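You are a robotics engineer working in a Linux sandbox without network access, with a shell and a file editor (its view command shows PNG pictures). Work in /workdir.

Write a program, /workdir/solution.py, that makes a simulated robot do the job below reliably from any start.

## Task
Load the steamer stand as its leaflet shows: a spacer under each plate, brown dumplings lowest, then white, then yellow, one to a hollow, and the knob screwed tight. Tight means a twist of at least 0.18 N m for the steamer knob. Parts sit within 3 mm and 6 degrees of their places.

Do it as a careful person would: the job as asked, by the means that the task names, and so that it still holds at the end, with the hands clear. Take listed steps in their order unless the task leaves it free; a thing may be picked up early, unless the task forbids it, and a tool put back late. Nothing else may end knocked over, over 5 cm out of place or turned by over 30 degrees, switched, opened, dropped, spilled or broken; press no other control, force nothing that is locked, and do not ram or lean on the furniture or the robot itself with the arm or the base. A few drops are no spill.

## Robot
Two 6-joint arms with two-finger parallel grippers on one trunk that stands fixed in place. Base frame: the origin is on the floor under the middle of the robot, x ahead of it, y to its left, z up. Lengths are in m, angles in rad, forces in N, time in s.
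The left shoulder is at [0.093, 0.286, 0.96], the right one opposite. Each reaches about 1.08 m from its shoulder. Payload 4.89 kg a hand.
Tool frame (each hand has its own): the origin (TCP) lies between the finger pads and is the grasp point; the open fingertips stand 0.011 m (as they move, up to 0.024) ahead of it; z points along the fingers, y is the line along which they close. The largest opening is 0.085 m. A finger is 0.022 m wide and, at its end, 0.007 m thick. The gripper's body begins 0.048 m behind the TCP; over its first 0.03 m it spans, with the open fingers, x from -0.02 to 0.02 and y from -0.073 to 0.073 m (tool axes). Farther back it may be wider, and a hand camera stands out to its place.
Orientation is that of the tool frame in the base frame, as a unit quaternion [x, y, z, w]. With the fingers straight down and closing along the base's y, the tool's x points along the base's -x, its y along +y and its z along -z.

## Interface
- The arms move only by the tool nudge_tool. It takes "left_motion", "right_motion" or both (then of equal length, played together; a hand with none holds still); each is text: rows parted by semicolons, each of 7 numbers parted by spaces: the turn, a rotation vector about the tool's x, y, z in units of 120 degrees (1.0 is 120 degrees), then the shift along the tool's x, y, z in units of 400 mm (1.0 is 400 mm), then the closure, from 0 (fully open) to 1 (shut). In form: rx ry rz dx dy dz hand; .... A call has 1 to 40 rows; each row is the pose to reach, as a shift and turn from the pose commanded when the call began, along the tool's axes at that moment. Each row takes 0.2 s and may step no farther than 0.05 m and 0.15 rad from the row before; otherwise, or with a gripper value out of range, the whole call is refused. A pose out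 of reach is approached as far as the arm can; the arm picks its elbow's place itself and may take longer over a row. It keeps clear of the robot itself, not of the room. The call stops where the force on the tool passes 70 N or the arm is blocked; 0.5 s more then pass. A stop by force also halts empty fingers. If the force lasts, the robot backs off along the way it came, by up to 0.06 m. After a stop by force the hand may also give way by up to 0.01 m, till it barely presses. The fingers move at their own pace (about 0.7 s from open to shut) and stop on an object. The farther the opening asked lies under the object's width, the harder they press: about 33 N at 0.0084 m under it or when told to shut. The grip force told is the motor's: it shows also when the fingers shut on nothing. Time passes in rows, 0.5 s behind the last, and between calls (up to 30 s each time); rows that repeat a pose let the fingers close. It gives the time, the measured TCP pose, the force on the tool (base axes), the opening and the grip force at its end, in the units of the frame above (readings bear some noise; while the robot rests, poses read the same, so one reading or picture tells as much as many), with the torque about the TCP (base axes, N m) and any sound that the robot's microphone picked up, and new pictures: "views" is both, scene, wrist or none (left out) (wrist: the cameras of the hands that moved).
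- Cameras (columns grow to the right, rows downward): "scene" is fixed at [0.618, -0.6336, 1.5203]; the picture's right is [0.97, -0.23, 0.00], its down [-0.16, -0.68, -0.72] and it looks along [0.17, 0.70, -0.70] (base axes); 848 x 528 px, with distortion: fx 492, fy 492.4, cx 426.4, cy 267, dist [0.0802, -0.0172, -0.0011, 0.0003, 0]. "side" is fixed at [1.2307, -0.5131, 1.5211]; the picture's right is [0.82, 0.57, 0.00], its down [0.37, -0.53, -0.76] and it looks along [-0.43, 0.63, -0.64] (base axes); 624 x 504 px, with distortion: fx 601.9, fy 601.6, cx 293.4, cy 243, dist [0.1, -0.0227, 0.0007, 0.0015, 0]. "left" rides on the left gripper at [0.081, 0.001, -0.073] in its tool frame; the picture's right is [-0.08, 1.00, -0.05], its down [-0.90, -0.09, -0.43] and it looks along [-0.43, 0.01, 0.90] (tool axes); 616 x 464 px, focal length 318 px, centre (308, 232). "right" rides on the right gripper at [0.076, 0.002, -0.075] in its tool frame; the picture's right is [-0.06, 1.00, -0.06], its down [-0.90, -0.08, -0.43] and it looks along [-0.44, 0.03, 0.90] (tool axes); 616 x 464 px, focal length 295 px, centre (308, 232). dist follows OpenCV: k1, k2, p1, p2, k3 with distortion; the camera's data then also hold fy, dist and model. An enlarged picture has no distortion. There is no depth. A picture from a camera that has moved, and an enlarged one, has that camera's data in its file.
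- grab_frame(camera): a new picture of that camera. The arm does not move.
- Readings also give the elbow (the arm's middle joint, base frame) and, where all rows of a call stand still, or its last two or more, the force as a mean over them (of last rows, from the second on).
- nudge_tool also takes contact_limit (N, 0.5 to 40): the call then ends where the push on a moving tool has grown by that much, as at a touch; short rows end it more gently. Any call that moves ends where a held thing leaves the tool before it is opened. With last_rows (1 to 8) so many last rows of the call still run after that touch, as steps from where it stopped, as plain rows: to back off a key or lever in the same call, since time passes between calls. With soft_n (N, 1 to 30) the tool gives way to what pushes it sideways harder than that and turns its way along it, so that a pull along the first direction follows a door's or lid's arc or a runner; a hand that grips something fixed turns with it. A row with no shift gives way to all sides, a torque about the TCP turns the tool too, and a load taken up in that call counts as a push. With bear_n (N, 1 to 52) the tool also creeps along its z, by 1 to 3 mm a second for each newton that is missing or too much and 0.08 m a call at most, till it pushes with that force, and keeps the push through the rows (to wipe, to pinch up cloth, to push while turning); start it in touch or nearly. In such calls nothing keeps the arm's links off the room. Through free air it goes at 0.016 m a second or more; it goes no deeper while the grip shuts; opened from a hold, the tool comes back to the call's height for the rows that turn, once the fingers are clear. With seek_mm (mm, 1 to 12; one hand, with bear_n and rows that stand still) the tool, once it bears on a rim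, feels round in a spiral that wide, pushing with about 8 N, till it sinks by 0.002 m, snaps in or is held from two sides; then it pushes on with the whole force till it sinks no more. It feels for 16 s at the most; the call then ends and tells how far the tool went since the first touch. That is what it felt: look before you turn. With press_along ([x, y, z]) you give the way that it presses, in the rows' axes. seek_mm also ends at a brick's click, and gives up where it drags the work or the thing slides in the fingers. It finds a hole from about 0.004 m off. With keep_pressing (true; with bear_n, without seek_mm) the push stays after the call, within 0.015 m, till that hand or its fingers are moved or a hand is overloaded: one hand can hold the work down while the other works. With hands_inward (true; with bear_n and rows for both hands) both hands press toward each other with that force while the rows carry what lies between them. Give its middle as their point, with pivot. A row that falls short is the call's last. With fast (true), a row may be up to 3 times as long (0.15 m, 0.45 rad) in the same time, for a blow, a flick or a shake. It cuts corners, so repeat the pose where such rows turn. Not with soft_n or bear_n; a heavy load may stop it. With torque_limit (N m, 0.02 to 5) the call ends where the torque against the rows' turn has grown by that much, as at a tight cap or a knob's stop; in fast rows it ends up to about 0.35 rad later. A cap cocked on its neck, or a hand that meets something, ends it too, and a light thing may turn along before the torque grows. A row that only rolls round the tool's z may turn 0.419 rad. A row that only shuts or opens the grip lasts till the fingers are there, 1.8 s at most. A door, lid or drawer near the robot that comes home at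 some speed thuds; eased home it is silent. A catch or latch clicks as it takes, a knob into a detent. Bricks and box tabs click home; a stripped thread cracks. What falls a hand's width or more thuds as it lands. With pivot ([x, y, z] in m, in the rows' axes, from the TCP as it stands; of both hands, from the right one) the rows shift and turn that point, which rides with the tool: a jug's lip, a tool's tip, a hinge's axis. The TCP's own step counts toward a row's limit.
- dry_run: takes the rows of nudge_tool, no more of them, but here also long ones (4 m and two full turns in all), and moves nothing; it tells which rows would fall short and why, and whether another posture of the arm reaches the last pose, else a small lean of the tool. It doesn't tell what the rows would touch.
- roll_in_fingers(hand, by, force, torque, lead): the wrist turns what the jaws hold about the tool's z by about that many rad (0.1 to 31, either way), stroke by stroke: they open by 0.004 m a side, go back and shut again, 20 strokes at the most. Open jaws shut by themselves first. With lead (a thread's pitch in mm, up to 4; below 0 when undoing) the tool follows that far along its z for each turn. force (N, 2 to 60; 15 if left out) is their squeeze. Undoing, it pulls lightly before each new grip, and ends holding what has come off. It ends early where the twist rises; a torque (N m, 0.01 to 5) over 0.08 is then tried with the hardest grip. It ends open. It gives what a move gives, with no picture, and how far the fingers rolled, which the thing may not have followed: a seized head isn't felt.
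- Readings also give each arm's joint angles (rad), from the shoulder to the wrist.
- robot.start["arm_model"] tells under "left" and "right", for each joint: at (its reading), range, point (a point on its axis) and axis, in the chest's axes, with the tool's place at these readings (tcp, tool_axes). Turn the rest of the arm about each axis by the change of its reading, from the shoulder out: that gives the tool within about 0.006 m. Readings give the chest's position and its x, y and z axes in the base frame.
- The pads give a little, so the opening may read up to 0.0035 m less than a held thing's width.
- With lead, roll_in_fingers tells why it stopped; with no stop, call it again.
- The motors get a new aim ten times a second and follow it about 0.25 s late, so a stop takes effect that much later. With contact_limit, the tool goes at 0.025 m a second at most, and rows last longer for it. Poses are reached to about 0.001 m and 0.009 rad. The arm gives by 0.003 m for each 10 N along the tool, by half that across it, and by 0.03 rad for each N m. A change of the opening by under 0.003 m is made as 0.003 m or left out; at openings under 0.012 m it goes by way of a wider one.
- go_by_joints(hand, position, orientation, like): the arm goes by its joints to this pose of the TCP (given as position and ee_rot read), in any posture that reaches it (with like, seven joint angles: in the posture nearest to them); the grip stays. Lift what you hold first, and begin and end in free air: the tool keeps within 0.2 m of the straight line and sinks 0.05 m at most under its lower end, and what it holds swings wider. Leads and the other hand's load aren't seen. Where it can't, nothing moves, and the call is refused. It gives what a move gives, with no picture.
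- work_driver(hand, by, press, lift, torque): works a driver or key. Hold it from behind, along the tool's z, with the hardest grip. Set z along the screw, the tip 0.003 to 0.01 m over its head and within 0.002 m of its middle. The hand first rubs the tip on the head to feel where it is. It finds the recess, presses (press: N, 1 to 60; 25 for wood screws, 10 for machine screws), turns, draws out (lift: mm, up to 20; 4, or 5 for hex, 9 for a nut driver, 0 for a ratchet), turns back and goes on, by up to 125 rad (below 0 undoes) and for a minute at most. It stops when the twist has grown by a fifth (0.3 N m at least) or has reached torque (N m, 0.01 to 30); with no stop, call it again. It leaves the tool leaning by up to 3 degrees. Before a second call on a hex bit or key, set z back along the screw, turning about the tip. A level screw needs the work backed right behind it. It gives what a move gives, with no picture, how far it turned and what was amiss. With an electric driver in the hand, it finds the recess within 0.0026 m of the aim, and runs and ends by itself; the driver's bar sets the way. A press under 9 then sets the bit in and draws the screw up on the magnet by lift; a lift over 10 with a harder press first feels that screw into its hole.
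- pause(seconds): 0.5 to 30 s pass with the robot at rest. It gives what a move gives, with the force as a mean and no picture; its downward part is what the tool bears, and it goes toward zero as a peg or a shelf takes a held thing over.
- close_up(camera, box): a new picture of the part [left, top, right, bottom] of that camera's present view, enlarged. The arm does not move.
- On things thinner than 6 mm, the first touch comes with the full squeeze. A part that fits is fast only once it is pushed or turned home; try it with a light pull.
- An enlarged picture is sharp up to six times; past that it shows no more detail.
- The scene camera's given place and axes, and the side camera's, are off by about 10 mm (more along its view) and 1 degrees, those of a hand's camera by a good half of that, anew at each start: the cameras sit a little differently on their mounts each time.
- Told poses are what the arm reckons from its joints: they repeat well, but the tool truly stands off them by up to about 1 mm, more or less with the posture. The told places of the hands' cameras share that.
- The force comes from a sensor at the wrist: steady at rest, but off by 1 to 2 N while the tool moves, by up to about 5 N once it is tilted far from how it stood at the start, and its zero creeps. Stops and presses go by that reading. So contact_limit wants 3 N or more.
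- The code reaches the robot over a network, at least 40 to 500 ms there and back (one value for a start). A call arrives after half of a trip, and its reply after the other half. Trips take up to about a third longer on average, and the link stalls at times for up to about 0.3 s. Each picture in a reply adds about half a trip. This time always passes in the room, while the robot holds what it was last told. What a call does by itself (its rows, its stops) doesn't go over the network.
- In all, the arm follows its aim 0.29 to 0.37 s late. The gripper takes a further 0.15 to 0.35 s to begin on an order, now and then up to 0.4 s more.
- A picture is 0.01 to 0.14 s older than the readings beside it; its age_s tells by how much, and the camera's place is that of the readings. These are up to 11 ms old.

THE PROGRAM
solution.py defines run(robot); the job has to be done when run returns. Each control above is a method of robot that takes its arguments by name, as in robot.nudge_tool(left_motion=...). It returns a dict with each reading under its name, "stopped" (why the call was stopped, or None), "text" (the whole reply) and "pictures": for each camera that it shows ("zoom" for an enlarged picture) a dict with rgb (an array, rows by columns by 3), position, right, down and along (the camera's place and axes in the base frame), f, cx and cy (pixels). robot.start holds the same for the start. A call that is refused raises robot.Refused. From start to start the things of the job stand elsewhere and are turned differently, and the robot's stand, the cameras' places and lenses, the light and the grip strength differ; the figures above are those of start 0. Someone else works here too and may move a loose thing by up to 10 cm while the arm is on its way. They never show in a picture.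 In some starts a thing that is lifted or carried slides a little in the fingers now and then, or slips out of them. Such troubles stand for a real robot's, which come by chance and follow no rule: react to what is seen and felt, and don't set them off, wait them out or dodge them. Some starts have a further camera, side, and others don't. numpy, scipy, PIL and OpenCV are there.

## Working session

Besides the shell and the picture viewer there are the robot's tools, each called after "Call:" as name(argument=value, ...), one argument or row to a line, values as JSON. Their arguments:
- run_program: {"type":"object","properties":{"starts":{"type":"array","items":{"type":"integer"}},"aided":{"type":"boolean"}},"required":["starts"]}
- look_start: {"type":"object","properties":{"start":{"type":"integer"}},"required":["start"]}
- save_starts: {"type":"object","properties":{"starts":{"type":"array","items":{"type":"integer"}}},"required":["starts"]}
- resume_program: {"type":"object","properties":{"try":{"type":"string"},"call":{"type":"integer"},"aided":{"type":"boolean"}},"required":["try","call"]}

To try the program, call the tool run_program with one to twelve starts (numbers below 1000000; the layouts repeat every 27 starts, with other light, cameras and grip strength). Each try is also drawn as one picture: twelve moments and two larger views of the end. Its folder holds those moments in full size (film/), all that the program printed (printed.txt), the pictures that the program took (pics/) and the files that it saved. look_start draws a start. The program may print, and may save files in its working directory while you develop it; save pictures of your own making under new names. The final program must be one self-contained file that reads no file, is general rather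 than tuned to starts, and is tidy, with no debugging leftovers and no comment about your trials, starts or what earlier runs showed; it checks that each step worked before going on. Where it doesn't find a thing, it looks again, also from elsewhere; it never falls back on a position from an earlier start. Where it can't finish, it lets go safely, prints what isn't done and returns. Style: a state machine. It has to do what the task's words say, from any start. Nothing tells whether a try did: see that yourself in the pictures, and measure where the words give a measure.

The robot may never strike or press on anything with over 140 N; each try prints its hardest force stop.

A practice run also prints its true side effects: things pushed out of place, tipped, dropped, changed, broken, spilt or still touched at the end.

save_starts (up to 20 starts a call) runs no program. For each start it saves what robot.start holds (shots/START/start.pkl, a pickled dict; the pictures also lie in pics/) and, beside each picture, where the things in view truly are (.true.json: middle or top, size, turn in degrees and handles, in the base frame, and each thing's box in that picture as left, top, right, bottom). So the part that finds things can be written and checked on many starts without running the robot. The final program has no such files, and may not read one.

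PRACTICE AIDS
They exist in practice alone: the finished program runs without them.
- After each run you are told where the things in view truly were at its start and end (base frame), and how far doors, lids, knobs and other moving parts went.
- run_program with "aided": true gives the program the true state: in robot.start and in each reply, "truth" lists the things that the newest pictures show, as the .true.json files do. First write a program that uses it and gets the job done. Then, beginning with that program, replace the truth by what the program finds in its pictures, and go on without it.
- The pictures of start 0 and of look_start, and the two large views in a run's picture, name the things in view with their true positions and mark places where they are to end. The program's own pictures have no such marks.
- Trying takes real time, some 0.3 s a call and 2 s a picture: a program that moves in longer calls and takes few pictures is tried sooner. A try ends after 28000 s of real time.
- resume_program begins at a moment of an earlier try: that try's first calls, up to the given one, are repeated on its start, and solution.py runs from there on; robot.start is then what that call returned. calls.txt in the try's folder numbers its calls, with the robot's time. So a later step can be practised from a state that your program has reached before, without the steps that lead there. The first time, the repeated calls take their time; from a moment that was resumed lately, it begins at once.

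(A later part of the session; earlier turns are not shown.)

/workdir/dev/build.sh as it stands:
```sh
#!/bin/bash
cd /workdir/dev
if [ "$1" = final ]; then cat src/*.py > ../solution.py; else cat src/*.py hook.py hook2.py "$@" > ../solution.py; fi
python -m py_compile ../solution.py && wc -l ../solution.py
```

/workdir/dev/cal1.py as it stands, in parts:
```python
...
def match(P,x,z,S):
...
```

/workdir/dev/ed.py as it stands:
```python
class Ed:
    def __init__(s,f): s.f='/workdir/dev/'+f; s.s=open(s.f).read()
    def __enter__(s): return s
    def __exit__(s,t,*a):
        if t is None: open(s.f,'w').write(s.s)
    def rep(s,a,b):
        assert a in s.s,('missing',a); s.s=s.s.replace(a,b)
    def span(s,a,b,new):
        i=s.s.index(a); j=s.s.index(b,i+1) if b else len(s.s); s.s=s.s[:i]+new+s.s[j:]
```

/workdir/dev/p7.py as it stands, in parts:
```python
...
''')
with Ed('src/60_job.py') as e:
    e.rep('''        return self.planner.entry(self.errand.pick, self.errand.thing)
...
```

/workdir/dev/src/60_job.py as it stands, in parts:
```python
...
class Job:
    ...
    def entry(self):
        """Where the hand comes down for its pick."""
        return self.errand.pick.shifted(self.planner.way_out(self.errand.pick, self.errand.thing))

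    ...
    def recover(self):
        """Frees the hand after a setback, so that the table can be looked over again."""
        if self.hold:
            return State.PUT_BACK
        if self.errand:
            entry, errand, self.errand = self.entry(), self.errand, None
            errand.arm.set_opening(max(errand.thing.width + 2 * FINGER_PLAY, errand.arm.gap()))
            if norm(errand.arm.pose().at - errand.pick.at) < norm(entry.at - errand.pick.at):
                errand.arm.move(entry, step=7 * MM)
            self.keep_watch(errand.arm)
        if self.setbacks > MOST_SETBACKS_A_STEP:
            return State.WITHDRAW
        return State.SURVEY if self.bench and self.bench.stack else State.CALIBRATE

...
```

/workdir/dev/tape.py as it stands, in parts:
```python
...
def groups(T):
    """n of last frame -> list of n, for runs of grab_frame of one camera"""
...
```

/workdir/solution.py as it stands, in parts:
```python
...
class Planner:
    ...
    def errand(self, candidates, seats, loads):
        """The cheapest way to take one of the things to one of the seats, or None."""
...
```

```bash
cd /workdir/dev; python - <<'E'
import glob
for i,f in enumerate(sorted(glob.glob('src/*.py'))):
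    s=open(f).read().strip('\n')+'\n'
    open(f,'w').write(('\n\n' if i else '')+s)
E
./build.sh final; grep -n -B3 "^# -----" ../solution.py | grep -v "^--" | awk -F'[-:]' '{print}' | cut -c1-60 | head -50
python - <<'E'
import ast,re
src=open('/workdir/solution.py').read(); t=ast.parse(src)
names=[n.name for n in ast.walk(t) if isinstance(n,(ast.FunctionDef,ast.ClassDef))]
consts=[x.id for n in t.body if isinstance(n,ast.Assign) for tt in n.targets for x in ast.walk(tt) if isinstance(x,ast.Name)]
attrs={x.attr for x in ast.walk(t) if isinstance(x,ast.Attribute) and isinstance(x.ctx,ast.Store)}
for n in set(names+consts)|attrs:
    c=len(re.findall(r'\b'+n+r'\b',src,re.I))
    if c<2: print('unused',n)
loads={x.attr for x in ast.walk(t) if isinstance(x,ast.Attribute) and isinstance(x.ctx,ast.Load)}
print('stored only',attrs-loads)
E
grep -n "failed" ../solution.py; grep -n -i -E "truth|open\(|start [0-9]|trial|debug" ../solution.py
```

```text
2178 ../solution.py
23-    """A step did not work out, but may be tried again.""
24-
25-
26:# -------------------------------------------------------
124-        return angle_between(self.axis, UP)
125-
126-
127:# ------------------------------------------------------
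436-        return None
437-
438-
439:# ------------------------------------------------------
626-        return np.concatenate(points), np.concatenate(no
627-
628-
629:# ------------------------------------------------------
787-    return adopt(values), misfit
788-
789-
790:# ------------------------------------------------------
997-    return min((ball.at_pose(ball.pointed(direction)) fo
998-
999-
1000:# -----------------------------------------------------
1363-        return fit.likelihood(self.is_sheltered(fit.thi
1364-
1365-
1366:# -----------------------------------------------------
1689-    return chosen
1690-
1691-
1692:# -----------------------------------------------------
unused __matmul__
stored only set()
1434:    failed: the picks that ended in a setback; others are preferred to them.
1438:        self.body, self.bench, self.failed = body, bench, []
1483:                                              for pick in self.failed), pose, kind
917:        trials = self.random.uniform(-1, 1, (min(50 * 2 ** count, 1200), count))
918:        trials[0] = 0
920:            steps = trials @ basis
926:            best = trials[np.argsort(-scores)[:10]]
927:            trials = np.repeat(best, 16, 0)
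928:            trials = np.where(self.random.random(trials.shape) < 0.3 / count,
929:                              self.random.uniform(-1, 1, trials.shape),
930:                              trials + self.random.normal(0, scatter, trials.shape))
931:            trials = np.concatenate([best, trials])
```

```bash
cd /workdir/dev; grep -n "failed" src_bak*/60_job.py src_bak*/50_plan.py final_v1.py | cut -c1-190
```

```text
src_bak5/50_plan.py:71:    failed: the picks that ended in a setback; others are preferred to them.
src_bak5/50_plan.py:75:        self.body, self.bench, self.failed = body, bench, []
src_bak5/50_plan.py:110:                    for pick in self.failed)
src_bak6/50_plan.py:71:    failed: the picks that ended in a setback; others are preferred to them.
src_bak6/50_plan.py:75:        self.body, self.bench, self.failed = body, bench, []
src_bak6/50_plan.py:120:                                              for pick in self.failed), pose, kind
src_bak7/50_plan.py:71:    failed: the picks that ended in a setback; others are preferred to them.
src_bak7/50_plan.py:75:        self.body, self.bench, self.failed = body, bench, []
src_bak7/50_plan.py:120:                                              for pick in self.failed), pose, kind
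final_v1.py:1432:    failed: the picks that ended in a setback; others are preferred to them.
final_v1.py:1436:        self.body, self.bench, self.failed = body, bench, []
final_v1.py:1481:                                              for pick in self.failed), pose, kind
```

```bash
cd /workdir/dev; grep -c "failed.append" src/60_job.py; python - <<'E'
from ed import *
if 'failed.append' not in open('src/60_job.py').read():
  with Ed('src/60_job.py') as e:
    e.rep("""            entry, errand, self.errand = self.entry(), self.errand, None
""","""            entry, errand, self.errand = self.entry(), self.errand, None
            self.planner.failed.append(errand.pick)
""")
E
./build.sh final; grep -n "failed" ../solution.py | cut -c1-120; awk 'length>120' ../solution.py; cp ../solution.py final_v2.py
```

```text
0
2179 ../solution.py
1434:    failed: the picks that ended in a setback; others are preferred to them.
1438:        self.body, self.bench, self.failed = body, bench, []
1483:                                              for pick in self.failed), pose, kind
2151:            self.planner.failed.append(errand.pick)
```

Call:
run_program(
  starts=[102,103,104,105,106,107],
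)

```text
start 102: the program ran to its end; ended at 1126 s after 698 calls; force stops 0; side effects: none; picture: runs/048_start102/film.png
truly, at the start (base frame, m): steamer stand middle [0.858, -0.108, 0.826], turned -7.0 degrees; spacer tube middle [1.009, -0.201, 0.747], turned -137.0 degrees; steamer plate middle [0.737, 0.075, 0.75], turned -50.0 degrees; jaggery dumpling middle [0.738, -0.301, 0.751], turned -13.0 degrees; jaggery dumpling middle [0.787, -0.263, 0.751], turned -160.0 degrees; jaggery dumpling middle [0.802, -0.307, 0.751], turned 68.0 degrees; jaggery dumpling middle [0.872, -0.303, 0.751], turned -86.0 degrees; spacer tube middle [0.703, -0.063, 0.747], turned -3.0 degrees; steamer plate middle [0.775, 0.334, 0.75], turned -48.0 degrees; rice dumpling middle [0.734, -0.244, 0.755], turned 19.0 degrees; rice dumpling middle [0.847, -0.448, 0.755], turned -111.0 degrees; rice dumpling middle [0.792, -0.368, 0.755], turned 167.0 degrees; rice dumpling middle [0.806, -0.425, 0.755], turned -23.0 degrees; spacer tube middle [0.742, -0.525, 0.747], turned 79.0 degrees; steamer plate middle [0.918, 0.089, 0.75], turned -39.0 degrees; saffron dumpling middle [0.876, -0.25, 0.757], turned 130.0 degrees
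truly, at the end (base frame, m): steamer stand middle [0.832, -0.106, 0.826], turned -24.0 degrees; spacer tube middle [0.832, -0.106, 0.861], turned 174.0 degrees; steamer plate middle [0.831, -0.106, 0.835], turned -94.0 degrees; jaggery dumpling middle [0.791, -0.102, 0.783], turned -62.0 degrees; jaggery dumpling middle [0.829, -0.147, 0.783], turned -91.0 degrees; jaggery dumpling middle [0.836, -0.065, 0.783], turned 64.0 degrees; jaggery dumpling middle [0.873, -0.11, 0.783], turned -45.0 degrees; spacer tube middle [0.832, -0.106, 0.81], turned -22.0 degrees; steamer plate middle [0.832, -0.106, 0.784], turned -95.0 degrees; rice dumpling middle [0.834, -0.065, 0.839], turned 75.0 degrees; rice dumpling middle [0.829, -0.147, 0.839], turned -40.0 degrees; rice dumpling middle [0.872, -0.109, 0.839], turned 164.0 degrees; rice dumpling middle [0.791, -0.103, 0.839], turned -27.0 degrees; spacer tube middle [0.832, -0.106, 0.759], turned 93.0 degrees; steamer plate middle [0.831, -0.105, 0.886], turned -94.0 degrees; saffron dumpling middle [0.834, -0.064, 0.892], turned 82.0 degrees
grasp: the hand met something on its way to the brown dumpling
Done: the stand is loaded and the knob is tight.

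start 103: the program ran to its end; ended at 1039 s after 588 calls; force stops 0; side effects: none; picture: runs/048_start103/film.png
truly, at the start (base frame, m): steamer stand middle [0.755, -0.085, 0.832], turned -87.0 degrees; spacer tube middle [0.621, -0.357, 0.755], turned 31.0 degrees; steamer plate middle [0.767, 0.129, 0.758], turned -48.0 degrees; jaggery dumpling middle [0.725, -0.188, 0.759], turned 18.0 degrees; jaggery dumpling middle [0.771, -0.31, 0.759], turned -36.0 degrees; jaggery dumpling middle [0.855, -0.218, 0.759], turned -47.0 degrees; jaggery dumpling middle [0.8, -0.212, 0.759], turned 135.0 degrees; spacer tube middle [0.922, -0.328, 0.755], turned 103.0 degrees; steamer plate middle [0.795, 0.336, 0.758], turned -16.0 degrees; rice dumpling middle [0.785, -0.366, 0.763], turned -28.0 degrees; rice dumpling middle [0.844, -0.314, 0.763], turned -66.0 degrees; rice dumpling middle [0.841, -0.27, 0.763], turned 100.0 degrees; rice dumpling middle [0.727, -0.326, 0.763], turned -169.0 degrees; spacer tube middle [0.647, -0.164, 0.755], turned 54.0 degrees; steamer plate middle [0.997, 0.182, 0.758], turned -1.0 degrees; saffron dumpling middle [0.845, -0.373, 0.765], turned 3.0 degrees
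truly, at the end (base frame, m): steamer stand middle [0.754, -0.085, 0.832], turned -178.0 degrees; spacer tube middle [0.754, -0.085, 0.767], turned -30.0 degrees; steamer plate middle [0.754, -0.085, 0.841], turned -137.0 degrees; jaggery dumpling middle [0.783, -0.057, 0.791], turned -118.0 degrees; jaggery dumpling middle [0.724, -0.113, 0.791], turned -141.0 degrees; jaggery dumpling middle [0.726, -0.057, 0.791], turned -169.0 degrees; jaggery dumpling middle [0.781, -0.114, 0.791], turned -15.0 degrees; spacer tube middle [0.754, -0.085, 0.866], turned 28.0 degrees; steamer plate middle [0.754, -0.085, 0.791], turned -136.0 degrees; rice dumpling middle [0.726, -0.056, 0.845], turned -149.0 degrees; rice dumpling middle [0.725, -0.112, 0.845], turned -128.0 degrees; rice dumpling middle [0.783, -0.057, 0.845], turned -7.0 degrees; rice dumpling middle [0.781, -0.114, 0.845], turned 70.0 degrees; spacer tube middle [0.754, -0.085, 0.816], turned -37.0 degrees; steamer plate middle [0.754, -0.085, 0.891], turned -137.0 degrees; saffron dumpling middle [0.783, -0.057, 0.897], turned -89.0 degrees
Done: the stand is loaded and the knob is tight.

start 104: the program ran to its end; ended at 1145 s after 690 calls; force stops 0; side effects: none; picture: runs/048_start104/film.png
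truly, at the start (base frame, m): steamer stand middle [0.9, 0.248, 0.83], turned 16.0 degrees; spacer tube middle [0.764, 0.075, 0.746], turned -80.0 degrees; steamer plate middle [0.729, 0.301, 0.749], turned 172.0 degrees; jaggery dumpling middle [0.666, -0.1, 0.749], turned 136.0 degrees; jaggery dumpling middle [0.821, -0.051, 0.749], turned -36.0 degrees; jaggery dumpling middle [0.812, -0.214, 0.749], turned 44.0 degrees; jaggery dumpling middle [0.756, -0.125, 0.749], turned 79.0 degrees; spacer tube middle [0.751, 0.194, 0.746], turned -150.0 degrees; steamer plate middle [0.718, 0.529, 0.749], turned -143.0 degrees; rice dumpling middle [0.854, -0.131, 0.754], turned -139.0 degrees; rice dumpling middle [0.746, -0.235, 0.754], turned 118.0 degrees; rice dumpling middle [0.803, -0.149, 0.754], turned -120.0 degrees; rice dumpling middle [0.691, -0.14, 0.754], turned -158.0 degrees; spacer tube middle [0.695, 0.177, 0.746], turned 38.0 degrees; steamer plate middle [0.983, 0.515, 0.749], turned 172.0 degrees; saffron dumpling middle [0.77, -0.021, 0.756], turned 81.0 degrees
truly, at the end (base frame, m): steamer stand middle [0.846, 0.149, 0.83], turned -2.0 degrees; spacer tube middle [0.846, 0.148, 0.868], turned -95.0 degrees; steamer plate middle [0.846, 0.148, 0.84], turned 179.0 degrees; jaggery dumpling middle [0.89, 0.147, 0.785], turned 122.0 degrees; jaggery dumpling middle [0.845, 0.192, 0.785], turned -111.0 degrees; jaggery dumpling middle [0.845, 0.105, 0.785], turned 147.0 degrees; jaggery dumpling middle [0.803, 0.148, 0.785], turned 108.0 degrees; spacer tube middle [0.846, 0.148, 0.813], turned -128.0 degrees; steamer plate middle [0.846, 0.149, 0.786], turned 180.0 degrees; rice dumpling middle [0.846, 0.105, 0.844], turned -155.0 degrees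; rice dumpling middle [0.847, 0.191, 0.844], turned 103.0 degrees; rice dumpling middle [0.803, 0.148, 0.844], turned -104.0 degrees; rice dumpling middle [0.89, 0.147, 0.844], turned -143.0 degrees; spacer tube middle [0.846, 0.149, 0.758], turned 62.0 degrees; steamer plate middle [0.846, 0.149, 0.895], turned 178.0 degrees; saffron dumpling middle [0.801, 0.151, 0.901], turned 125.0 degrees
Done: the stand is loaded and the knob is tight.

start 105: the program ran to its end; ended at 1163 s after 599 calls; force stops 0; side effects: ds jaggery0 on the floor; picture: runs/048_start105/film.png
truly, at the start (base frame, m): steamer stand middle [0.857, -0.073, 0.829], turned 170.0 degrees; spacer tube middle [0.741, -0.046, 0.747], turned 175.0 degrees; steamer plate middle [0.699, 0.138, 0.75], turned -59.0 degrees; jaggery dumpling middle [0.884, -0.397, 0.75], turned -36.0 degrees; jaggery dumpling middle [0.858, -0.259, 0.75], turned -1.0 degrees; jaggery dumpling middle [0.912, -0.254, 0.75], turned 52.0 degrees; jaggery dumpling middle [0.922, -0.2, 0.75], turned -113.0 degrees; spacer tube middle [0.695, -0.246, 0.747], turned 77.0 degrees; steamer plate middle [0.699, 0.404, 0.75], turned 5.0 degrees; rice dumpling middle [0.977, -0.245, 0.754], turned 95.0 degrees; rice dumpling middle [0.987, -0.397, 0.754], turned 17.0 degrees; rice dumpling middle [0.937, -0.304, 0.754], turned -98.0 degrees; rice dumpling middle [0.936, -0.367, 0.754], turned 79.0 degrees; spacer tube middle [1.01, -0.456, 0.747], turned 158.0 degrees; steamer plate middle [0.957, 0.241, 0.75], turned 144.0 degrees; saffron dumpling middle [0.979, -0.176, 0.757], turned 138.0 degrees
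truly, at the end (base frame, m): steamer stand middle [0.725, -0.15, 0.829], turned 176.0 degrees; spacer tube middle [0.726, -0.151, 0.759], turned 161.0 degrees; steamer plate middle [0.699, 0.138, 0.75], turned -59.0 degrees; jaggery dumpling middle [0.31, -0.298, 0.006], turned -19.0 degrees; jaggery dumpling middle [0.695, -0.12, 0.784], turned -3.0 degrees; jaggery dumpling middle [0.695, -0.18, 0.784], turned 113.0 degrees; jaggery dumpling middle [0.757, -0.181, 0.784], turned 25.0 degrees; spacer tube middle [0.695, -0.246, 0.747], turned 77.0 degrees; steamer plate middle [0.725, -0.15, 0.785], turned -45.0 degrees; rice dumpling middle [0.977, -0.245, 0.754], turned 95.0 degrees; rice dumpling middle [0.987, -0.397, 0.754], turned 17.0 degrees; rice dumpling middle [0.937, -0.304, 0.754], turned -98.0 degrees; rice dumpling middle [0.936, -0.367, 0.754], turned 79.0 degrees; spacer tube middle [1.01, -0.456, 0.747], turned 158.0 degrees; steamer plate middle [0.957, 0.241, 0.75], turned 144.0 degrees; saffron dumpling middle [0.979, -0.176, 0.757], turned 138.0 degrees
carry: the brown dumpling is not in the fingers
lift: the brown dumpling is not in the fingers
carry: the brown dumpling is not in the fingers
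plan: no loose brown dumpling is seen
plan: no loose brown dumpling is seen
plan: no loose brown dumpling is seen
plan: no loose brown dumpling is seen
Not done: the knob is not tight; still to load: brown dumpling, spacer, plate, white dumpling, white dumpling, white dumpling, white dumpling, spacer, plate, yellow dumpling, yellow dumpling, yellow dumpling, yellow dumpling, knob.

start 106: the program ran to its end; ended at 1185 s after 737 calls; force stops 0; side effects: none; picture: runs/048_start106/film.png
truly, at the start (base frame, m): steamer stand middle [0.882, -0.004, 0.838], turned -1.0 degrees; spacer tube middle [0.769, -0.029, 0.755], turned -87.0 degrees; steamer plate middle [0.799, 0.233, 0.758], turned -37.0 degrees; jaggery dumpling middle [0.829, -0.119, 0.758], turned 29.0 degrees; jaggery dumpling middle [0.79, -0.158, 0.758], turned 121.0 degrees; jaggery dumpling middle [0.763, -0.205, 0.758], turned -17.0 degrees; jaggery dumpling middle [0.742, -0.258, 0.758], turned -83.0 degrees; spacer tube middle [0.82, -0.375, 0.755], turned -35.0 degrees; steamer plate middle [0.835, 0.48, 0.758], turned 151.0 degrees; rice dumpling middle [0.887, -0.226, 0.763], turned 95.0 degrees; rice dumpling middle [0.842, -0.183, 0.763], turned 29.0 degrees; rice dumpling middle [0.815, -0.239, 0.763], turned 118.0 degrees; rice dumpling middle [0.802, -0.289, 0.763], turned -128.0 degrees; spacer tube middle [0.689, -0.23, 0.755], turned 80.0 degrees; steamer plate middle [1.006, 0.256, 0.758], turned -176.0 degrees; saffron dumpling middle [0.926, -0.186, 0.765], turned 3.0 degrees
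truly, at the end (base frame, m): steamer stand middle [0.741, 0.076, 0.838], turned -2.0 degrees; spacer tube middle [0.741, 0.076, 0.875], turned -145.0 degrees; steamer plate middle [0.74, 0.076, 0.794], turned -60.0 degrees; jaggery dumpling middle [0.778, 0.098, 0.793], turned 88.0 degrees; jaggery dumpling middle [0.762, 0.038, 0.793], turned -179.0 degrees; jaggery dumpling middle [0.719, 0.114, 0.793], turned -47.0 degrees; jaggery dumpling middle [0.702, 0.055, 0.793], turned -113.0 degrees; spacer tube middle [0.741, 0.076, 0.821], turned -35.0 degrees; steamer plate middle [0.74, 0.076, 0.848], turned 120.0 degrees; rice dumpling middle [0.779, 0.098, 0.852], turned 111.0 degrees; rice dumpling middle [0.703, 0.054, 0.852], turned 58.0 degrees; rice dumpling middle [0.762, 0.038, 0.852], turned 163.0 degrees; rice dumpling middle [0.718, 0.114, 0.852], turned -68.0 degrees; spacer tube middle [0.74, 0.076, 0.767], turned 94.0 degrees; steamer plate middle [0.74, 0.076, 0.902], turned -149.0 degrees; saffron dumpling middle [0.778, 0.097, 0.908], turned 49.0 degrees
approach: the plate is not where it was
Done: the stand is loaded and the knob is tight.

start 107: the program ran to its end; ended at 1145 s after 637 calls; force stops 0; side effects: none; picture: runs/048_start107/film.png
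truly, at the start (base frame, m): steamer stand middle [0.778, 0.096, 0.838], turned 164.0 degrees; spacer tube middle [0.94, 0.058, 0.757], turned 89.0 degrees; steamer plate middle [0.678, 0.282, 0.76], turned -56.0 degrees; jaggery dumpling middle [0.83, -0.224, 0.76], turned -103.0 degrees; jaggery dumpling middle [0.812, -0.16, 0.76], turned -89.0 degrees; jaggery dumpling middle [0.822, -0.031, 0.76], turned -87.0 degrees; jaggery dumpling middle [0.721, -0.118, 0.76], turned 63.0 degrees; spacer tube middle [0.687, -0.317, 0.757], turned 165.0 degrees; steamer plate middle [0.699, 0.53, 0.76], turned -50.0 degrees; rice dumpling middle [0.78, -0.052, 0.764], turned 136.0 degrees; rice dumpling middle [0.871, -0.178, 0.764], turned -122.0 degrees; rice dumpling middle [0.767, -0.244, 0.764], turned -39.0 degrees; rice dumpling middle [0.745, -0.164, 0.764], turned -121.0 degrees; spacer tube middle [0.733, -0.298, 0.757], turned -130.0 degrees; steamer plate middle [0.871, 0.402, 0.76], turned -35.0 degrees; saffron dumpling middle [0.729, -0.067, 0.766], turned -25.0 degrees
truly, at the end (base frame, m): steamer stand middle [0.741, 0.075, 0.838], turned 161.0 degrees; spacer tube middle [0.741, 0.076, 0.874], turned 127.0 degrees; steamer plate middle [0.741, 0.075, 0.795], turned -82.0 degrees; jaggery dumpling middle [0.747, 0.033, 0.794], turned 25.0 degrees; jaggery dumpling middle [0.698, 0.07, 0.794], turned -99.0 degrees; jaggery dumpling middle [0.782, 0.081, 0.794], turned 71.0 degrees; jaggery dumpling middle [0.736, 0.116, 0.794], turned 84.0 degrees; spacer tube middle [0.74, 0.075, 0.768], turned -173.0 degrees; steamer plate middle [0.74, 0.075, 0.847], turned -82.0 degrees; rice dumpling middle [0.747, 0.034, 0.851], turned 129.0 degrees; rice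 dumpling middle [0.735, 0.118, 0.851], turned -83.0 degrees; rice dumpling middle [0.782, 0.081, 0.851], turned -17.0 degrees; rice dumpling middle [0.699, 0.07, 0.851], turned -113.0 degrees; spacer tube middle [0.741, 0.075, 0.821], turned -106.0 degrees; steamer plate middle [0.741, 0.075, 0.9], turned -82.0 degrees; saffron dumpling middle [0.734, 0.117, 0.906], turned -64.0 degrees
Done: the stand is loaded and the knob is tight.
```

```bash
cd /workdir/runs; grep -H "in the fingers\|left the fingers" */printed.txt | sed 's/\/printed.txt//' | awk -F: '{a[$1]=a[$1] " |" $2 ":" substr($3,6,6)} END{for(k in a) print k, a[k]}' | sort | cut -c1-170; ls 048_start105 048_start105/pics | head -20; head -c 1200 048_start105/calls.txt
```

```text
011_start7  |carry:brown 
012_start17  |grasp:brown 
012_start24  |grasp:brown 
022_start1  |carry:yellow
023_start15  |carry:spacer |carry:brown  |carry:brown  |carry:white  |grasp:plate 
023_start17  |carry:spacer |carry:white 
023_start22  |carry:spacer |carry:brown  |carry:brown  |carry:brown  |grasp:plate  |carry:white 
023_start4  |carry:spacer |grasp:plate  |carry:white 
028_start11  |carry:yellow |carry:yellow |grasp:yellow |grasp:yellow |carry:yellow
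028_start17  |grasp:knob i
028_start4  |grasp:spacer |carry:brown 
031_start16  |grasp:yellow
032_start18  |carry:plate  |carry:white  |grasp:white  |carry:spacer
032_start19  |carry:plate 
032_start21  |carry:spacer |carry:brown  |carry:brown  |carry:white  |carry:yellow
032_start23  |carry:spacer |carry:white  |carry:white  |grasp:white  |carry:yellow |carry:knob i
032_start25  |carry:spacer |carry:spacer |carry:plate 
032_start26  |grasp:spacer |carry:spacer |grasp:plate  |carry:white  |carry:yellow |grasp:yellow |carry:knob i
033_start28  |carry:plate  |carry:brown  |carry:brown  |grasp:yellow |grasp:yellow |grasp:yellow |grasp:yellow |grasp:yellow
033_start29  |carry:spacer |carry:brown  |carry:plate  |carry:white  |carry:spacer
033_start30  |carry:white  |carry:white 
033_start31  |carry:plate  |carry:white  |carry:white 
033_start32  |carry:white  |carry:white 
037_start53  |carry:plate 
037_start54  |grasp:yellow |grasp:yellow
037_start56  |carry:yellow
040_start55  |carry:brown  |carry:spacer |carry:plate 
040_start57  |lift:yellow |carry:yellow |carry:yellow
041_start62  |carry:plate 
042_start65  |carry:plate  |lift:spacer
044_start75  |carry:brown  |carry:brown  |lift:brown  |carry:spacer
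047_start57  |carry:brown 
047_start68  |lift:plate 
048_start105  |carry:brown  |lift:brown  |carry:brown 
048_start105:
calls.txt
film
film.png
pics
printed.txt
solution.py

048_start105/pics:
000_left.json
000_left.png
000_right.json
000_right.png
000_scene.json
000_scene.png
000_side.json
000_side.png
001_left.json
001_left.png
002_left.json
1 0.2 s grab_frame
2 0.8 s grab_frame
3 1.3 s grab_frame
4 1.9 s grab_frame
5 4.4 s nudge_tool
6 4.9 s grab_frame
7 5.4 s grab_frame
8 5.9 s grab_frame
9 8.6 s nudge_tool
10 8.9 s grab_frame
11 9.4 s grab_frame
12 9.9 s grab_frame
13 13.1 s nudge_tool
14 13.5 s grab_frame
15 14.0 s grab_frame
16 14.5 s grab_frame
17 18.0 s nudge_tool
18 18.4 s grab_frame
19 18.8 s grab_frame
20 19.3 s grab_frame
21 22.2 s nudge_tool
22 22.5 s grab_frame
23 23.0 s grab_frame
24 23.6 s grab_frame
25 29.8 s nudge_tool
26 30.1 s grab_frame
27 30.6 s grab_frame
28 31.1 s grab_frame
29 34.0 s nudge_tool
30 34.3 s grab_frame
31 34.9 s grab_frame
32 35.4 s grab_frame
33 38.3 s nudge_tool
34 38.7 s grab_frame
35 39.2 s grab_frame
36 39.6 s grab_frame
37 44.2 s nudge_tool
38 44.5 s grab_frame
39 45.1 s grab_frame
40 45.7 s grab_frame
41 48.2 s nudge_tool
42 48.6 s grab_frame
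43 49.1 s grab_frame
44 49.7 s grab_frame
45 53.1 s nudge_tool
46 53.5 s grab_frame
47 54.0 s grab_frame
48 54.5 s grab_frame
49 66.8 s grab_frame
50 67.3 s close_up
51 67.9 s grab_frame
52 68.5 s grab_frame
53 69.0 s close_up
54 83.8 s nudge_tool
55 88.5 s nudge_tool
56 90.5 s nudge_tool
57 90.9 s close_up
58 94.8 s nudge_tool
59 95.2 s
```

View /workdir/runs/048_start105/film.png

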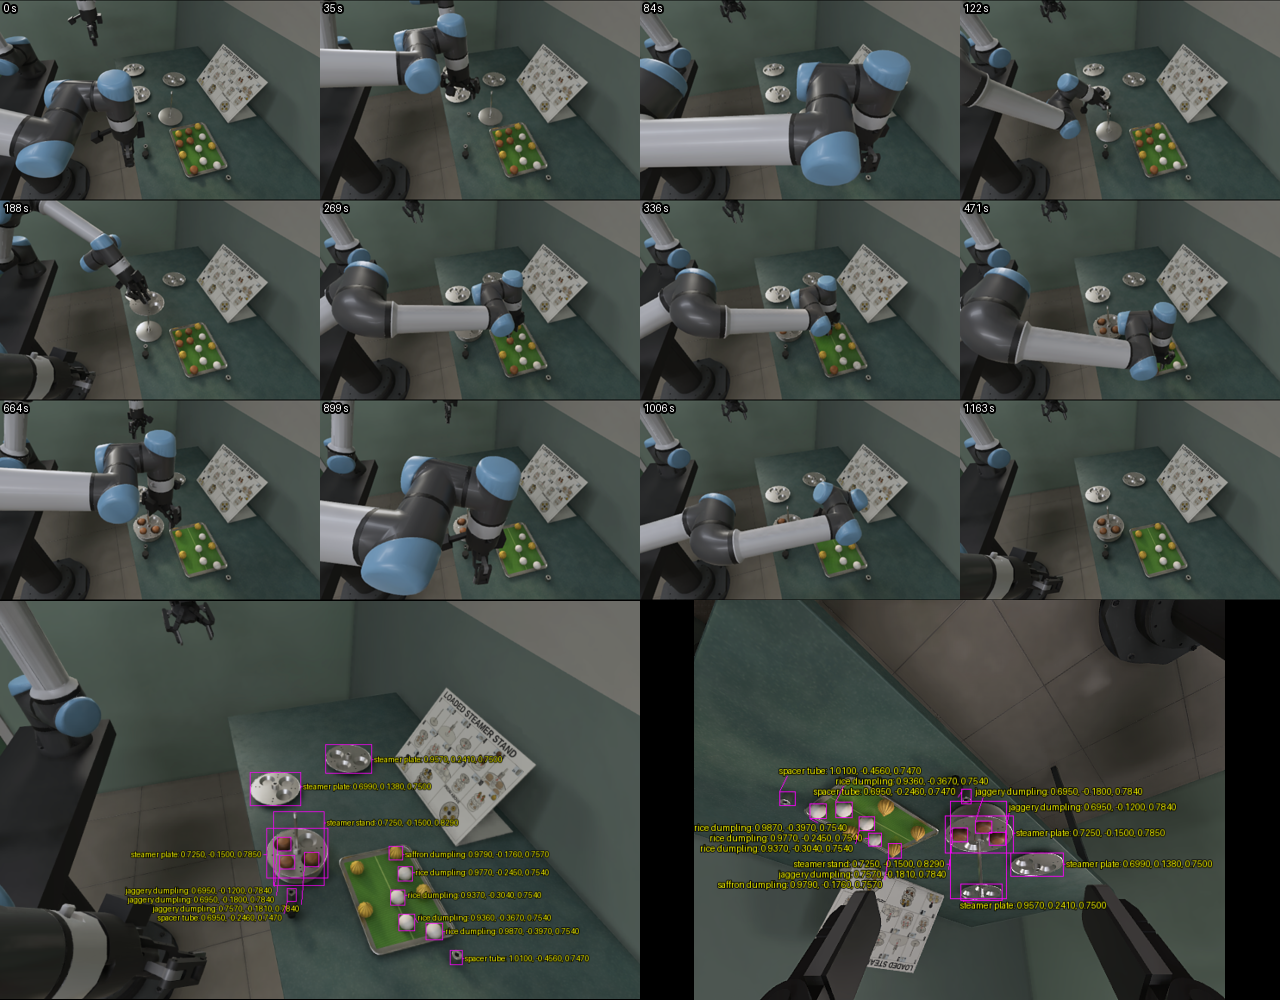

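```bash
cd /workdir/runs/048_start105; awk '{k=substr($4,1,1); if(k==p){n++}else{if(p)printf "%s:%s%d@%s ", s, p, n, t; p=k;n=1;s=$1;t=int($2)}}' calls.txt | fold -w 200 | sed -n 2,12p; ls pics | grep png | tail -n +45 | head -150 | tr '\n' ' ' | sed 's/.png//g' | cut -c1-1800; cat pics/$(ls pics | grep zoom.json | head -1) | head -c 600
```

```text
:c1@67 51:g2@67 53:c1@69 54:n3@83 57:c1@90 58:n1@94 59:g2@95 61:n2@97 63:c1@100 64:g2@100 66:n1@104 67:c1@104 68:g2@105 70:n4@107 74:c2@114 76:n2@121 78:c1@123 79:n1@127 80:c1@128 81:n2@130 83:c2@133 
85:n1@137 86:c3@137 89:g2@139 91:n5@141 96:c1@156 97:g2@156 99:c2@157 101:n3@164 104:c1@171 105:n1@175 106:g1@175 107:n3@177 110:g1@181 111:c1@182 112:n1@188 113:g1@188 114:c1@189 115:g1@189 116:c1@19
0 117:n5@191 122:g1@205 123:c1@206 124:g1@206 125:c1@207 126:n3@215 129:c1@223 130:n1@227 131:c1@227 132:n9@228 141:c2@240 143:n4@246 147:c3@250 150:g2@251 152:n5@255 157:c2@262 159:n2@269 161:c1@271 
162:n1@274 163:c1@275 164:n12@276 176:c2@292 178:n1@298 179:c3@298 182:g2@299 184:n6@302 190:c2@311 192:n2@317 194:c1@319 195:n1@323 196:c1@323 197:n11@325 208:c2@339 210:n5@346 215:c2@352 217:n3@354 
220:g3@363 223:n1@367 224:g3@367 227:n1@371 228:g3@372 231:n1@375 232:g3@376 235:n1@381 236:g3@382 239:n1@386 240:g3@386 243:n1@390 244:g3@390 247:n1@397 248:g3@398 251:n1@402 252:g3@402 255:n1@407 25
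6:g3@407 259:n2@417 261:c2@422 263:n2@440 265:c1@442 266:n1@446 267:c1@446 268:n15@448 283:c2@468 285:n3@471 288:g3@483 291:n1@487 292:g3@487 295:n1@491 296:g3@492 299:n1@496 300:g3@496 303:n1@502 304
:g3@502 307:n1@506 308:g3@506 311:n1@510 312:g3@510 315:n1@518 316:g3@518 319:n1@522 320:g3@522 323:n1@527 324:g3@527 327:n2@537 329:c2@542 331:n1@560 332:c1@561 333:n1@565 334:c1@565 335:n1@569 336:c
1@570 337:n1@573 338:c1@574 339:n1@578 340:c1@578 341:n2@588 343:c1@590 344:n1@594 345:c1@594 346:n10@596 356:c2@609 358:n5@611 363:c2@616 365:n3@619 368:g3@630 371:n1@633 372:g3@633 375:n1@638 376:g3
@638 379:n1@642 380:g3@642 383:n1@648 384:g3@648 387:n1@652 388:g3@652 391:n1@656 392:g3@657 395:n1@664 396:g3@664 399:n1@668 400:g3@669 403:n1@673 404:g3@673 407:n2@684 409:c2@689 411:n1@715 412:c1@7
16 413:n1@719 414:c1@719 415:n1@723 416:c1@723 417:n1@727 418:c1@727 419:n1@730 420:c1@731 421:n1@734 422:c1@734 423:n1@738 424:c1@738 425:n1@765 426:g3@765 429:n1@769 430:g3@769 433:n1@774 434:g3@774
 437:n1@777 438:g3@778 441:n1@783 442:g3@784 445:n1@788 446:g3@788 449:n1@792 450:g3@792 453:n1@799 454:g3@800 457:n1@804 458:g3@804 461:n1@809 462:g3@809 465:n2@819 467:c2@824 469:n1@850 470:c1@851 4
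061_right 062_zoom 068_zoom 070_right 071_right 075_zoom 076_right 078_right 080_zoom 081_right 082_right 089_zoom 090_zoom 094_zoom 096_zoom 100_zoom 101_zoom 103_zoom 105_zoom 106_zoom 107_right 108_right 115_zoom 116_right 117_right 118_zoom 119_zoom 124_zoom 127_left 131_left 132_zoom 135_left 136_zoom 137_left 138_zoom 145_left 146_zoom 147_left 148_zoom 153_zoom 155_zoom 167_zoom 168_zoom 173_zoom 174_zoom 175_zoom 176_right 177_right 184_zoom 185_zoom 189_zoom 191_zoom 205_zoom 206_zoom 208_zoom 209_zoom 210_zoom 211_right 213_right 220_zoom 221_zoom 225_zoom 227_zoom 240_zoom 241_zoom 247_zoom 248_zoom 253_left 254_right 255_right 257_left 258_right 259_right 261_left 262_right 263_right 266_left 267_right 268_right 270_left 271_right 272_right 274_left 275_right 276_right 278_left 279_right 280_right 283_left 284_right 285_right 287_left 288_right 289_right 291_left 292_right 293_right 297_zoom 298_zoom 301_zoom 304_zoom 320_zoom 321_zoom 326_left 327_right 328_right 330_left 331_right 332_right 334_left 335_right 336_right 339_left 340_right 341_right 343_left 344_right 345_right 347_left 348_right 349_right 351_left 352_right 353_right 355_left 356_right 357_right 360_left 361_right 362_right 364_left 365_right 366_right 369_zoom 370_zoom 373_zoom 375_zoom 377_zoom 379_zoom 381_zoom 384_zoom 387_zoom 398_zoom 399_zoom 405_zoom 406_zoom 411_left 412_right 413_right 415_left 
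{"position": [0.7912, 0.5017, 1.1355], "right": [-0.0379, 0.9987, -0.0327], "down": [0.8712, 0.049, 0.4886], "along": [0.4897, -0.01, -0.8719], "f": 375.0, "cx": 308.0, "cy": 232.0, "age_s": 0.05}
```

```bash
cd /workdir/runs/048_start105/pics; python - <<'E'
import cv2,numpy as np
ids=[225,227,240,241,247,248, 301,304,320,321,369,370, 384,387,398,399,405,406]
ims=[]
for i in ids:
    a=cv2.resize(cv2.imread('%03d_zoom.png'%i),(256,193)); cv2.putText(a,str(i),(4,16),0,0.6,(0,255,255),2); ims.append(a)
cv2.imwrite('/workdir/pics/a.png',np.vstack([np.hstack(ims[k:k+6]) for k in (0,6,12)]))
E
cd /workdir/dev; cat hook.py | cut -c1-220; cat tape.py | head -30 | cut -c1-200; cat sq2.py | cut -c1-200
```

```text
# ======================= dev hook
import pickle as _pk, time as _time, sys as _sys
np.set_printoptions(precision=4, suppress=True, linewidth=200)
_LOG=open('log.txt','w')
def log(*a):
    print(*a,file=_LOG); _LOG.flush()
class Tap:
    """records every call and reply"""
    def __init__(s,r):
        s._r=r; s.start=r.start; s.Refused=r.Refused; s._f=open('tape.pkl','wb'); s.n=0; s.truth=r.start.get('truth'); s._dump('start',{},r.start)
    def _dump(s,name,kw,rep):
        rep=dict(rep)
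        if rep.get('pictures'): rep['pictures']={k:{a:b for a,b in p.items() if a!='rgb'} for k,p in rep['pictures'].items()}
        _pk.dump((s.n,name,kw,rep),s._f); s._f.flush()
    def __getattr__(s,name):
        def f(**kw):
            rep=getattr(s._r,name)(**kw); s.n+=1; s._dump(name,kw,rep)
            if rep.get('truth'): s.truth=rep['truth']
            extra=[x[:150] for x in rep['text'].split('\n') if not x.startswith(('left_','right_','time_s','chest','left joints','right joints','taken')) and 'times; it has' not in x]
            if extra: log('   #%d %s t=%s:'%(s.n,name,rep.get('time_s')),' | '.join(x.split('; the commanded')[0] for x in extra))
            return rep
        return f
from common import *
import types,sys
def load_src(parts=None):
    m=types.ModuleType('sol'); sys.modules['sol']=m
    for f in sorted(glob.glob('/workdir/dev/src/*.py')):
        exec(compile(open(f).read(),f,'exec'),m.__dict__)
    return m
def read_tape(d):
    T=[];f=open(d+'/tape.pkl','rb')
    while True:
        try: T.append(pickle.load(f))
        except Exception: break
    files=sorted((x for x in glob.glob(d+'/pics/*.png') if not os.path.basename(x).startswith('000_')),key=lambda x:int(os.path.basename(x).split('_')[0]))
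    k=0
    for n,name,kw,rep in T:
        for c,p in (rep.get('pictures') or {}).items():
            if name=='start': p['file']=f'{d}/pics/000_{c}.png'
            else:
                while k<len(files) and not files[k].endswith(f'_{c}.png'): k+=1
                p['file']=files[k] if k<len(files) else None;k+=1
    return T
def withrgb(p): return dict(p,rgb=cv2.imread(p['file'])[...,::-1])
def offline(S,d):
    """body + list of (n, Picture maker)"""
    T=read_tape(d); st=dict(T[0][3]); st['pictures']={c:withrgb(p) for c,p in st['pictures'].items()}
    body=S.Body(types.SimpleNamespace(start=st)); P={}; rd=st
    for n,name,kw,rep in T[1:]:
        if 'left_position' in rep: rd=rep
        if rep.get('pictures') and 'camera' in kw:
            def mk(rd=rd,kw=kw,rep=rep):
import sys,re
from tape import *
S=load_src()
for d in sorted(sum((glob.glob('/workdir/runs/'+p) for p in sys.argv[2:]),[])):
    R=Run(S,d); T={n:(name,kw,r) for n,name,kw,r in R.T}; L=open(d+'/log.txt').read().split('\n'); k_=R.b['scale']; print(d[-11:],'scale %.3f'%k_)
    for i,l in enumerate(L):
        m=re.match(r'   (left|right) (\w+)',l)
        if m: h,s=m.groups()
        if l.startswith('GRASP') and s in sys.argv[1]:
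            n=int(l.split('#')[1].split()[0]); e=next(int(x.split('#')[1].split()[0]) for x in L[i:] if x.startswith(('CARRY','RECOVER')))
            w={'brown':36,'white':34,'yellow':35.2}[s]*k_
            f=R.fits[int(re.search(r'fit(\d+)',next(x for x in L[i:] if ' fit' in x)).group(1))]; t=R.things(f['out'])[0]; x=R.true(f,t)
            ks=[k for k in range(n+1,e+1) if h+'_finger_gap' in T[k][2]]; op=[k for k in ks if w-T[k][2][h+'_finger_gap']*1e3<-5][-1]
            if not x: continue
            R.body.readings=T[op][2]; a=getattr(R.body,h); P=a.pose(); ang=S.attitude_angles(P.axes)/S.DEG; rel=P.inverse().map(np.array(x['centre']))*1e3
            print('  ',s[0],n,'spin %4.0f lean %3.0f'%((x['yaw']-ang[0])%180,ang[1]),'rel',np.round(rel,1),'size',np.round(np.array(x['size'])*1e3/k_,1),' '.join('%.1f:%.1f%s'%(w-T[k][2][h+'_finger_ga
```

View /workdir/pics/a.png

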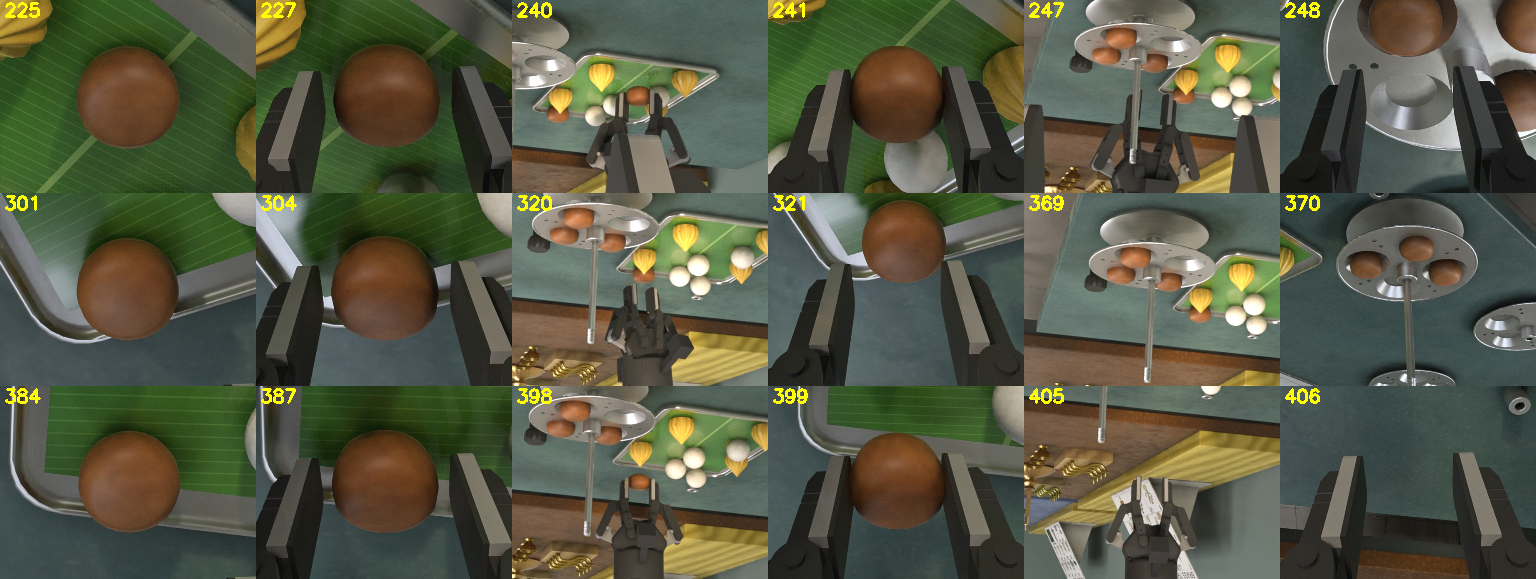

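```bash
cd /workdir/dev; cat > t64.py <<'E'
import sys,re,glob,pickle,numpy as np
def tape(d):
    T={};f=open(d+'/tape.pkl','rb')
    while True:
        try: n,name,kw,r=pickle.load(f); T[n]=(name,kw,r)
        except Exception: return T
rows=[]
for d in sorted(sum((glob.glob('/workdir/runs/'+p) for p in sys.argv[1:]),[])):
    try: L=open(d+'/log.txt').read().split('\n'); T=tape(d)
    except Exception: continue
    st=[(i,m[1],int(m[2])) for i,l in enumerate(L) if (m:=re.match(r'([A-Z_]+)  #(\d+)',l))]
    for j,(i,s,n) in enumerate(st):
        if s=='PLAN':
            m=re.match(r'   (left|right) (\w+)',L[i+1])
            if m: h,what=m.groups()
        if s=='LIFT':
            e=next(k for k in range(j,len(st)) if st[k][1] in('RELEASE','RECOVER','SCREW')) if any(x[1] in('RELEASE','RECOVER','SCREW') for x in st[j:]) else None
            if e is None: continue
            lost=any('not in the fingers' in x for x in L[i:st[e][0]])
            f=np.mean([T[k][2][h+'_finger_force'] for k in range(n-3,n+1) if h+'_finger_force' in T[k][2]])
            rows.append((what,f,lost,d[-11:]))
            if lost:
                print(d[-11:],what,n,'f0 %.1f'%f,' '.join('%d:z%.0f g%.1f f%.1f%s'%(k,T[k][2][h+'_position'][2]*1e3,T[k][2][h+'_finger_gap']*1e3,T[k][2][h+'_finger_force'],'S' if T[k][2]['stopped'] else '') for k in range(n,st[e][2]) if T[k][0]=='nudge_tool')[:170])
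for w in ('brown','white','yellow','spacer','plate','knob','stand'):
    f=[r[1] for r in rows if r[0]==w]
    print(w,len(f),'lost',sum(r[2] for r in rows if r[0]==w),np.round(np.percentile(f,[0,5,25,50,75,95,100]),1))
print(len({r[3] for r in rows}),'runs')
E
python t64.py '03[6789]*' '04[0147]*'
```

```text
040_start55 brown 203 f0 0.9 203:z776 g36.4 f1.2 204:z800 g36.4 f0.9 207:z944 g36.0 f0.1S 208:z944 g36.0 f0.0 209:z944 g36.0 f0.0 210:z944 g36.0 f0.0 211:z944 g36.0 f0.1
040_start55 spacer 685 f0 21.2 685:z778 g20.1 f42.3 686:z803 g20.1 f42.0 689:z1006 g0.0 f33.6S
040_start55 plate 839 f0 41.7 839:z783 g23.5 f41.7 840:z808 g23.5 f41.5 845:z939 g0.0 f33.9S
040_start57 yellow 590 f0 0.5 590:z776 g32.5 f0.9 591:z801 g32.0 f0.1 592:z800 g32.0 f0.0 593:z801 g32.0 f0.0 594:z800 g32.0 f0.1 595:z801 g32.0 f0.1
040_start57 yellow 763 f0 1.4 763:z770 g33.3 f2.1 764:z795 g33.3 f1.5 767:z958 g32.5 f0.1S 768:z958 g32.5 f0.1 769:z958 g32.5 f0.1 770:z958 g32.5 f0.1 771:z958 g32.5 f0.1
041_start62 plate 267 f0 16.8 267:z788 g22.5 f33.5 268:z813 g22.5 f33.3 271:z967 g0.0 f24.9S
044_start75 brown 176 f0 0.8 176:z769 g32.0 f0.7 177:z794 g32.0 f0.9 180:z943 g31.6 f0.0S 181:z943 g31.6 f0.0 182:z943 g31.6 f0.1 183:z943 g31.6 f0.1 184:z943 g31.6 f0.0 187:z848 g31.6 f0.0 188:z848 
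044_start75 brown 369 f0 1.2 369:z765 g31.6 f1.1 370:z790 g31.6 f0.6 373:z960 g31.2 f0.1S 374:z960 g31.2 f0.0 375:z960 g31.2 f0.1 376:z960 g31.2 f0.1 377:z960 g31.2 f0.1
044_start75 brown 461 f0 0.9 461:z769 g31.6 f1.1 462:z798 g31.2 f0.1 463:z798 g31.2 f0.1 464:z798 g31.2 f0.0 465:z798 g31.2 f0.0 466:z798 g31.2 f0.0
044_start75 spacer 750 f0 16.4 750:z771 g18.8 f32.9 751:z796 g18.8 f32.7 754:z973 g0.0 f26.4S
047_start57 brown 199 f0 0.9 199:z770 g33.5 f1.4 200:z796 g33.5 f1.5 203:z980 g33.3 f0.1S 204:z980 g33.3 f0.1 205:z980 g33.3 f0.0 206:z980 g33.3 f0.0 207:z980 g33.3 f0.0
047_start68 plate 449 f0 18.4 449:z774 g20.8 f36.6 450:z799 g0.0 f29.6S 451:z800 g0.0 f30.2
brown 103 lost 5 [0.4 0.5 0.8 1.  1.1 1.3 1.4]
white 103 lost 0 [0.6 0.8 1.  1.2 1.4 1.6 1.9]
yellow 109 lost 2 [0.5 0.6 1.  1.3 1.5 1.7 2.5]
spacer 72 lost 2 [ 6.8 10.4 12.2 16.  20.2 21.8 22.1]
plate 71 lost 3 [ 7.8 10.5 15.1 16.6 21.8 36.9 41.9]
knob 29 lost 0 [ 7.  11.8 14.4 15.8 16.6 21.  21.8]
stand 19 lost 0 [10.3 10.7 14.6 16.6 21.8 32.4 41. ]
23 runs
```

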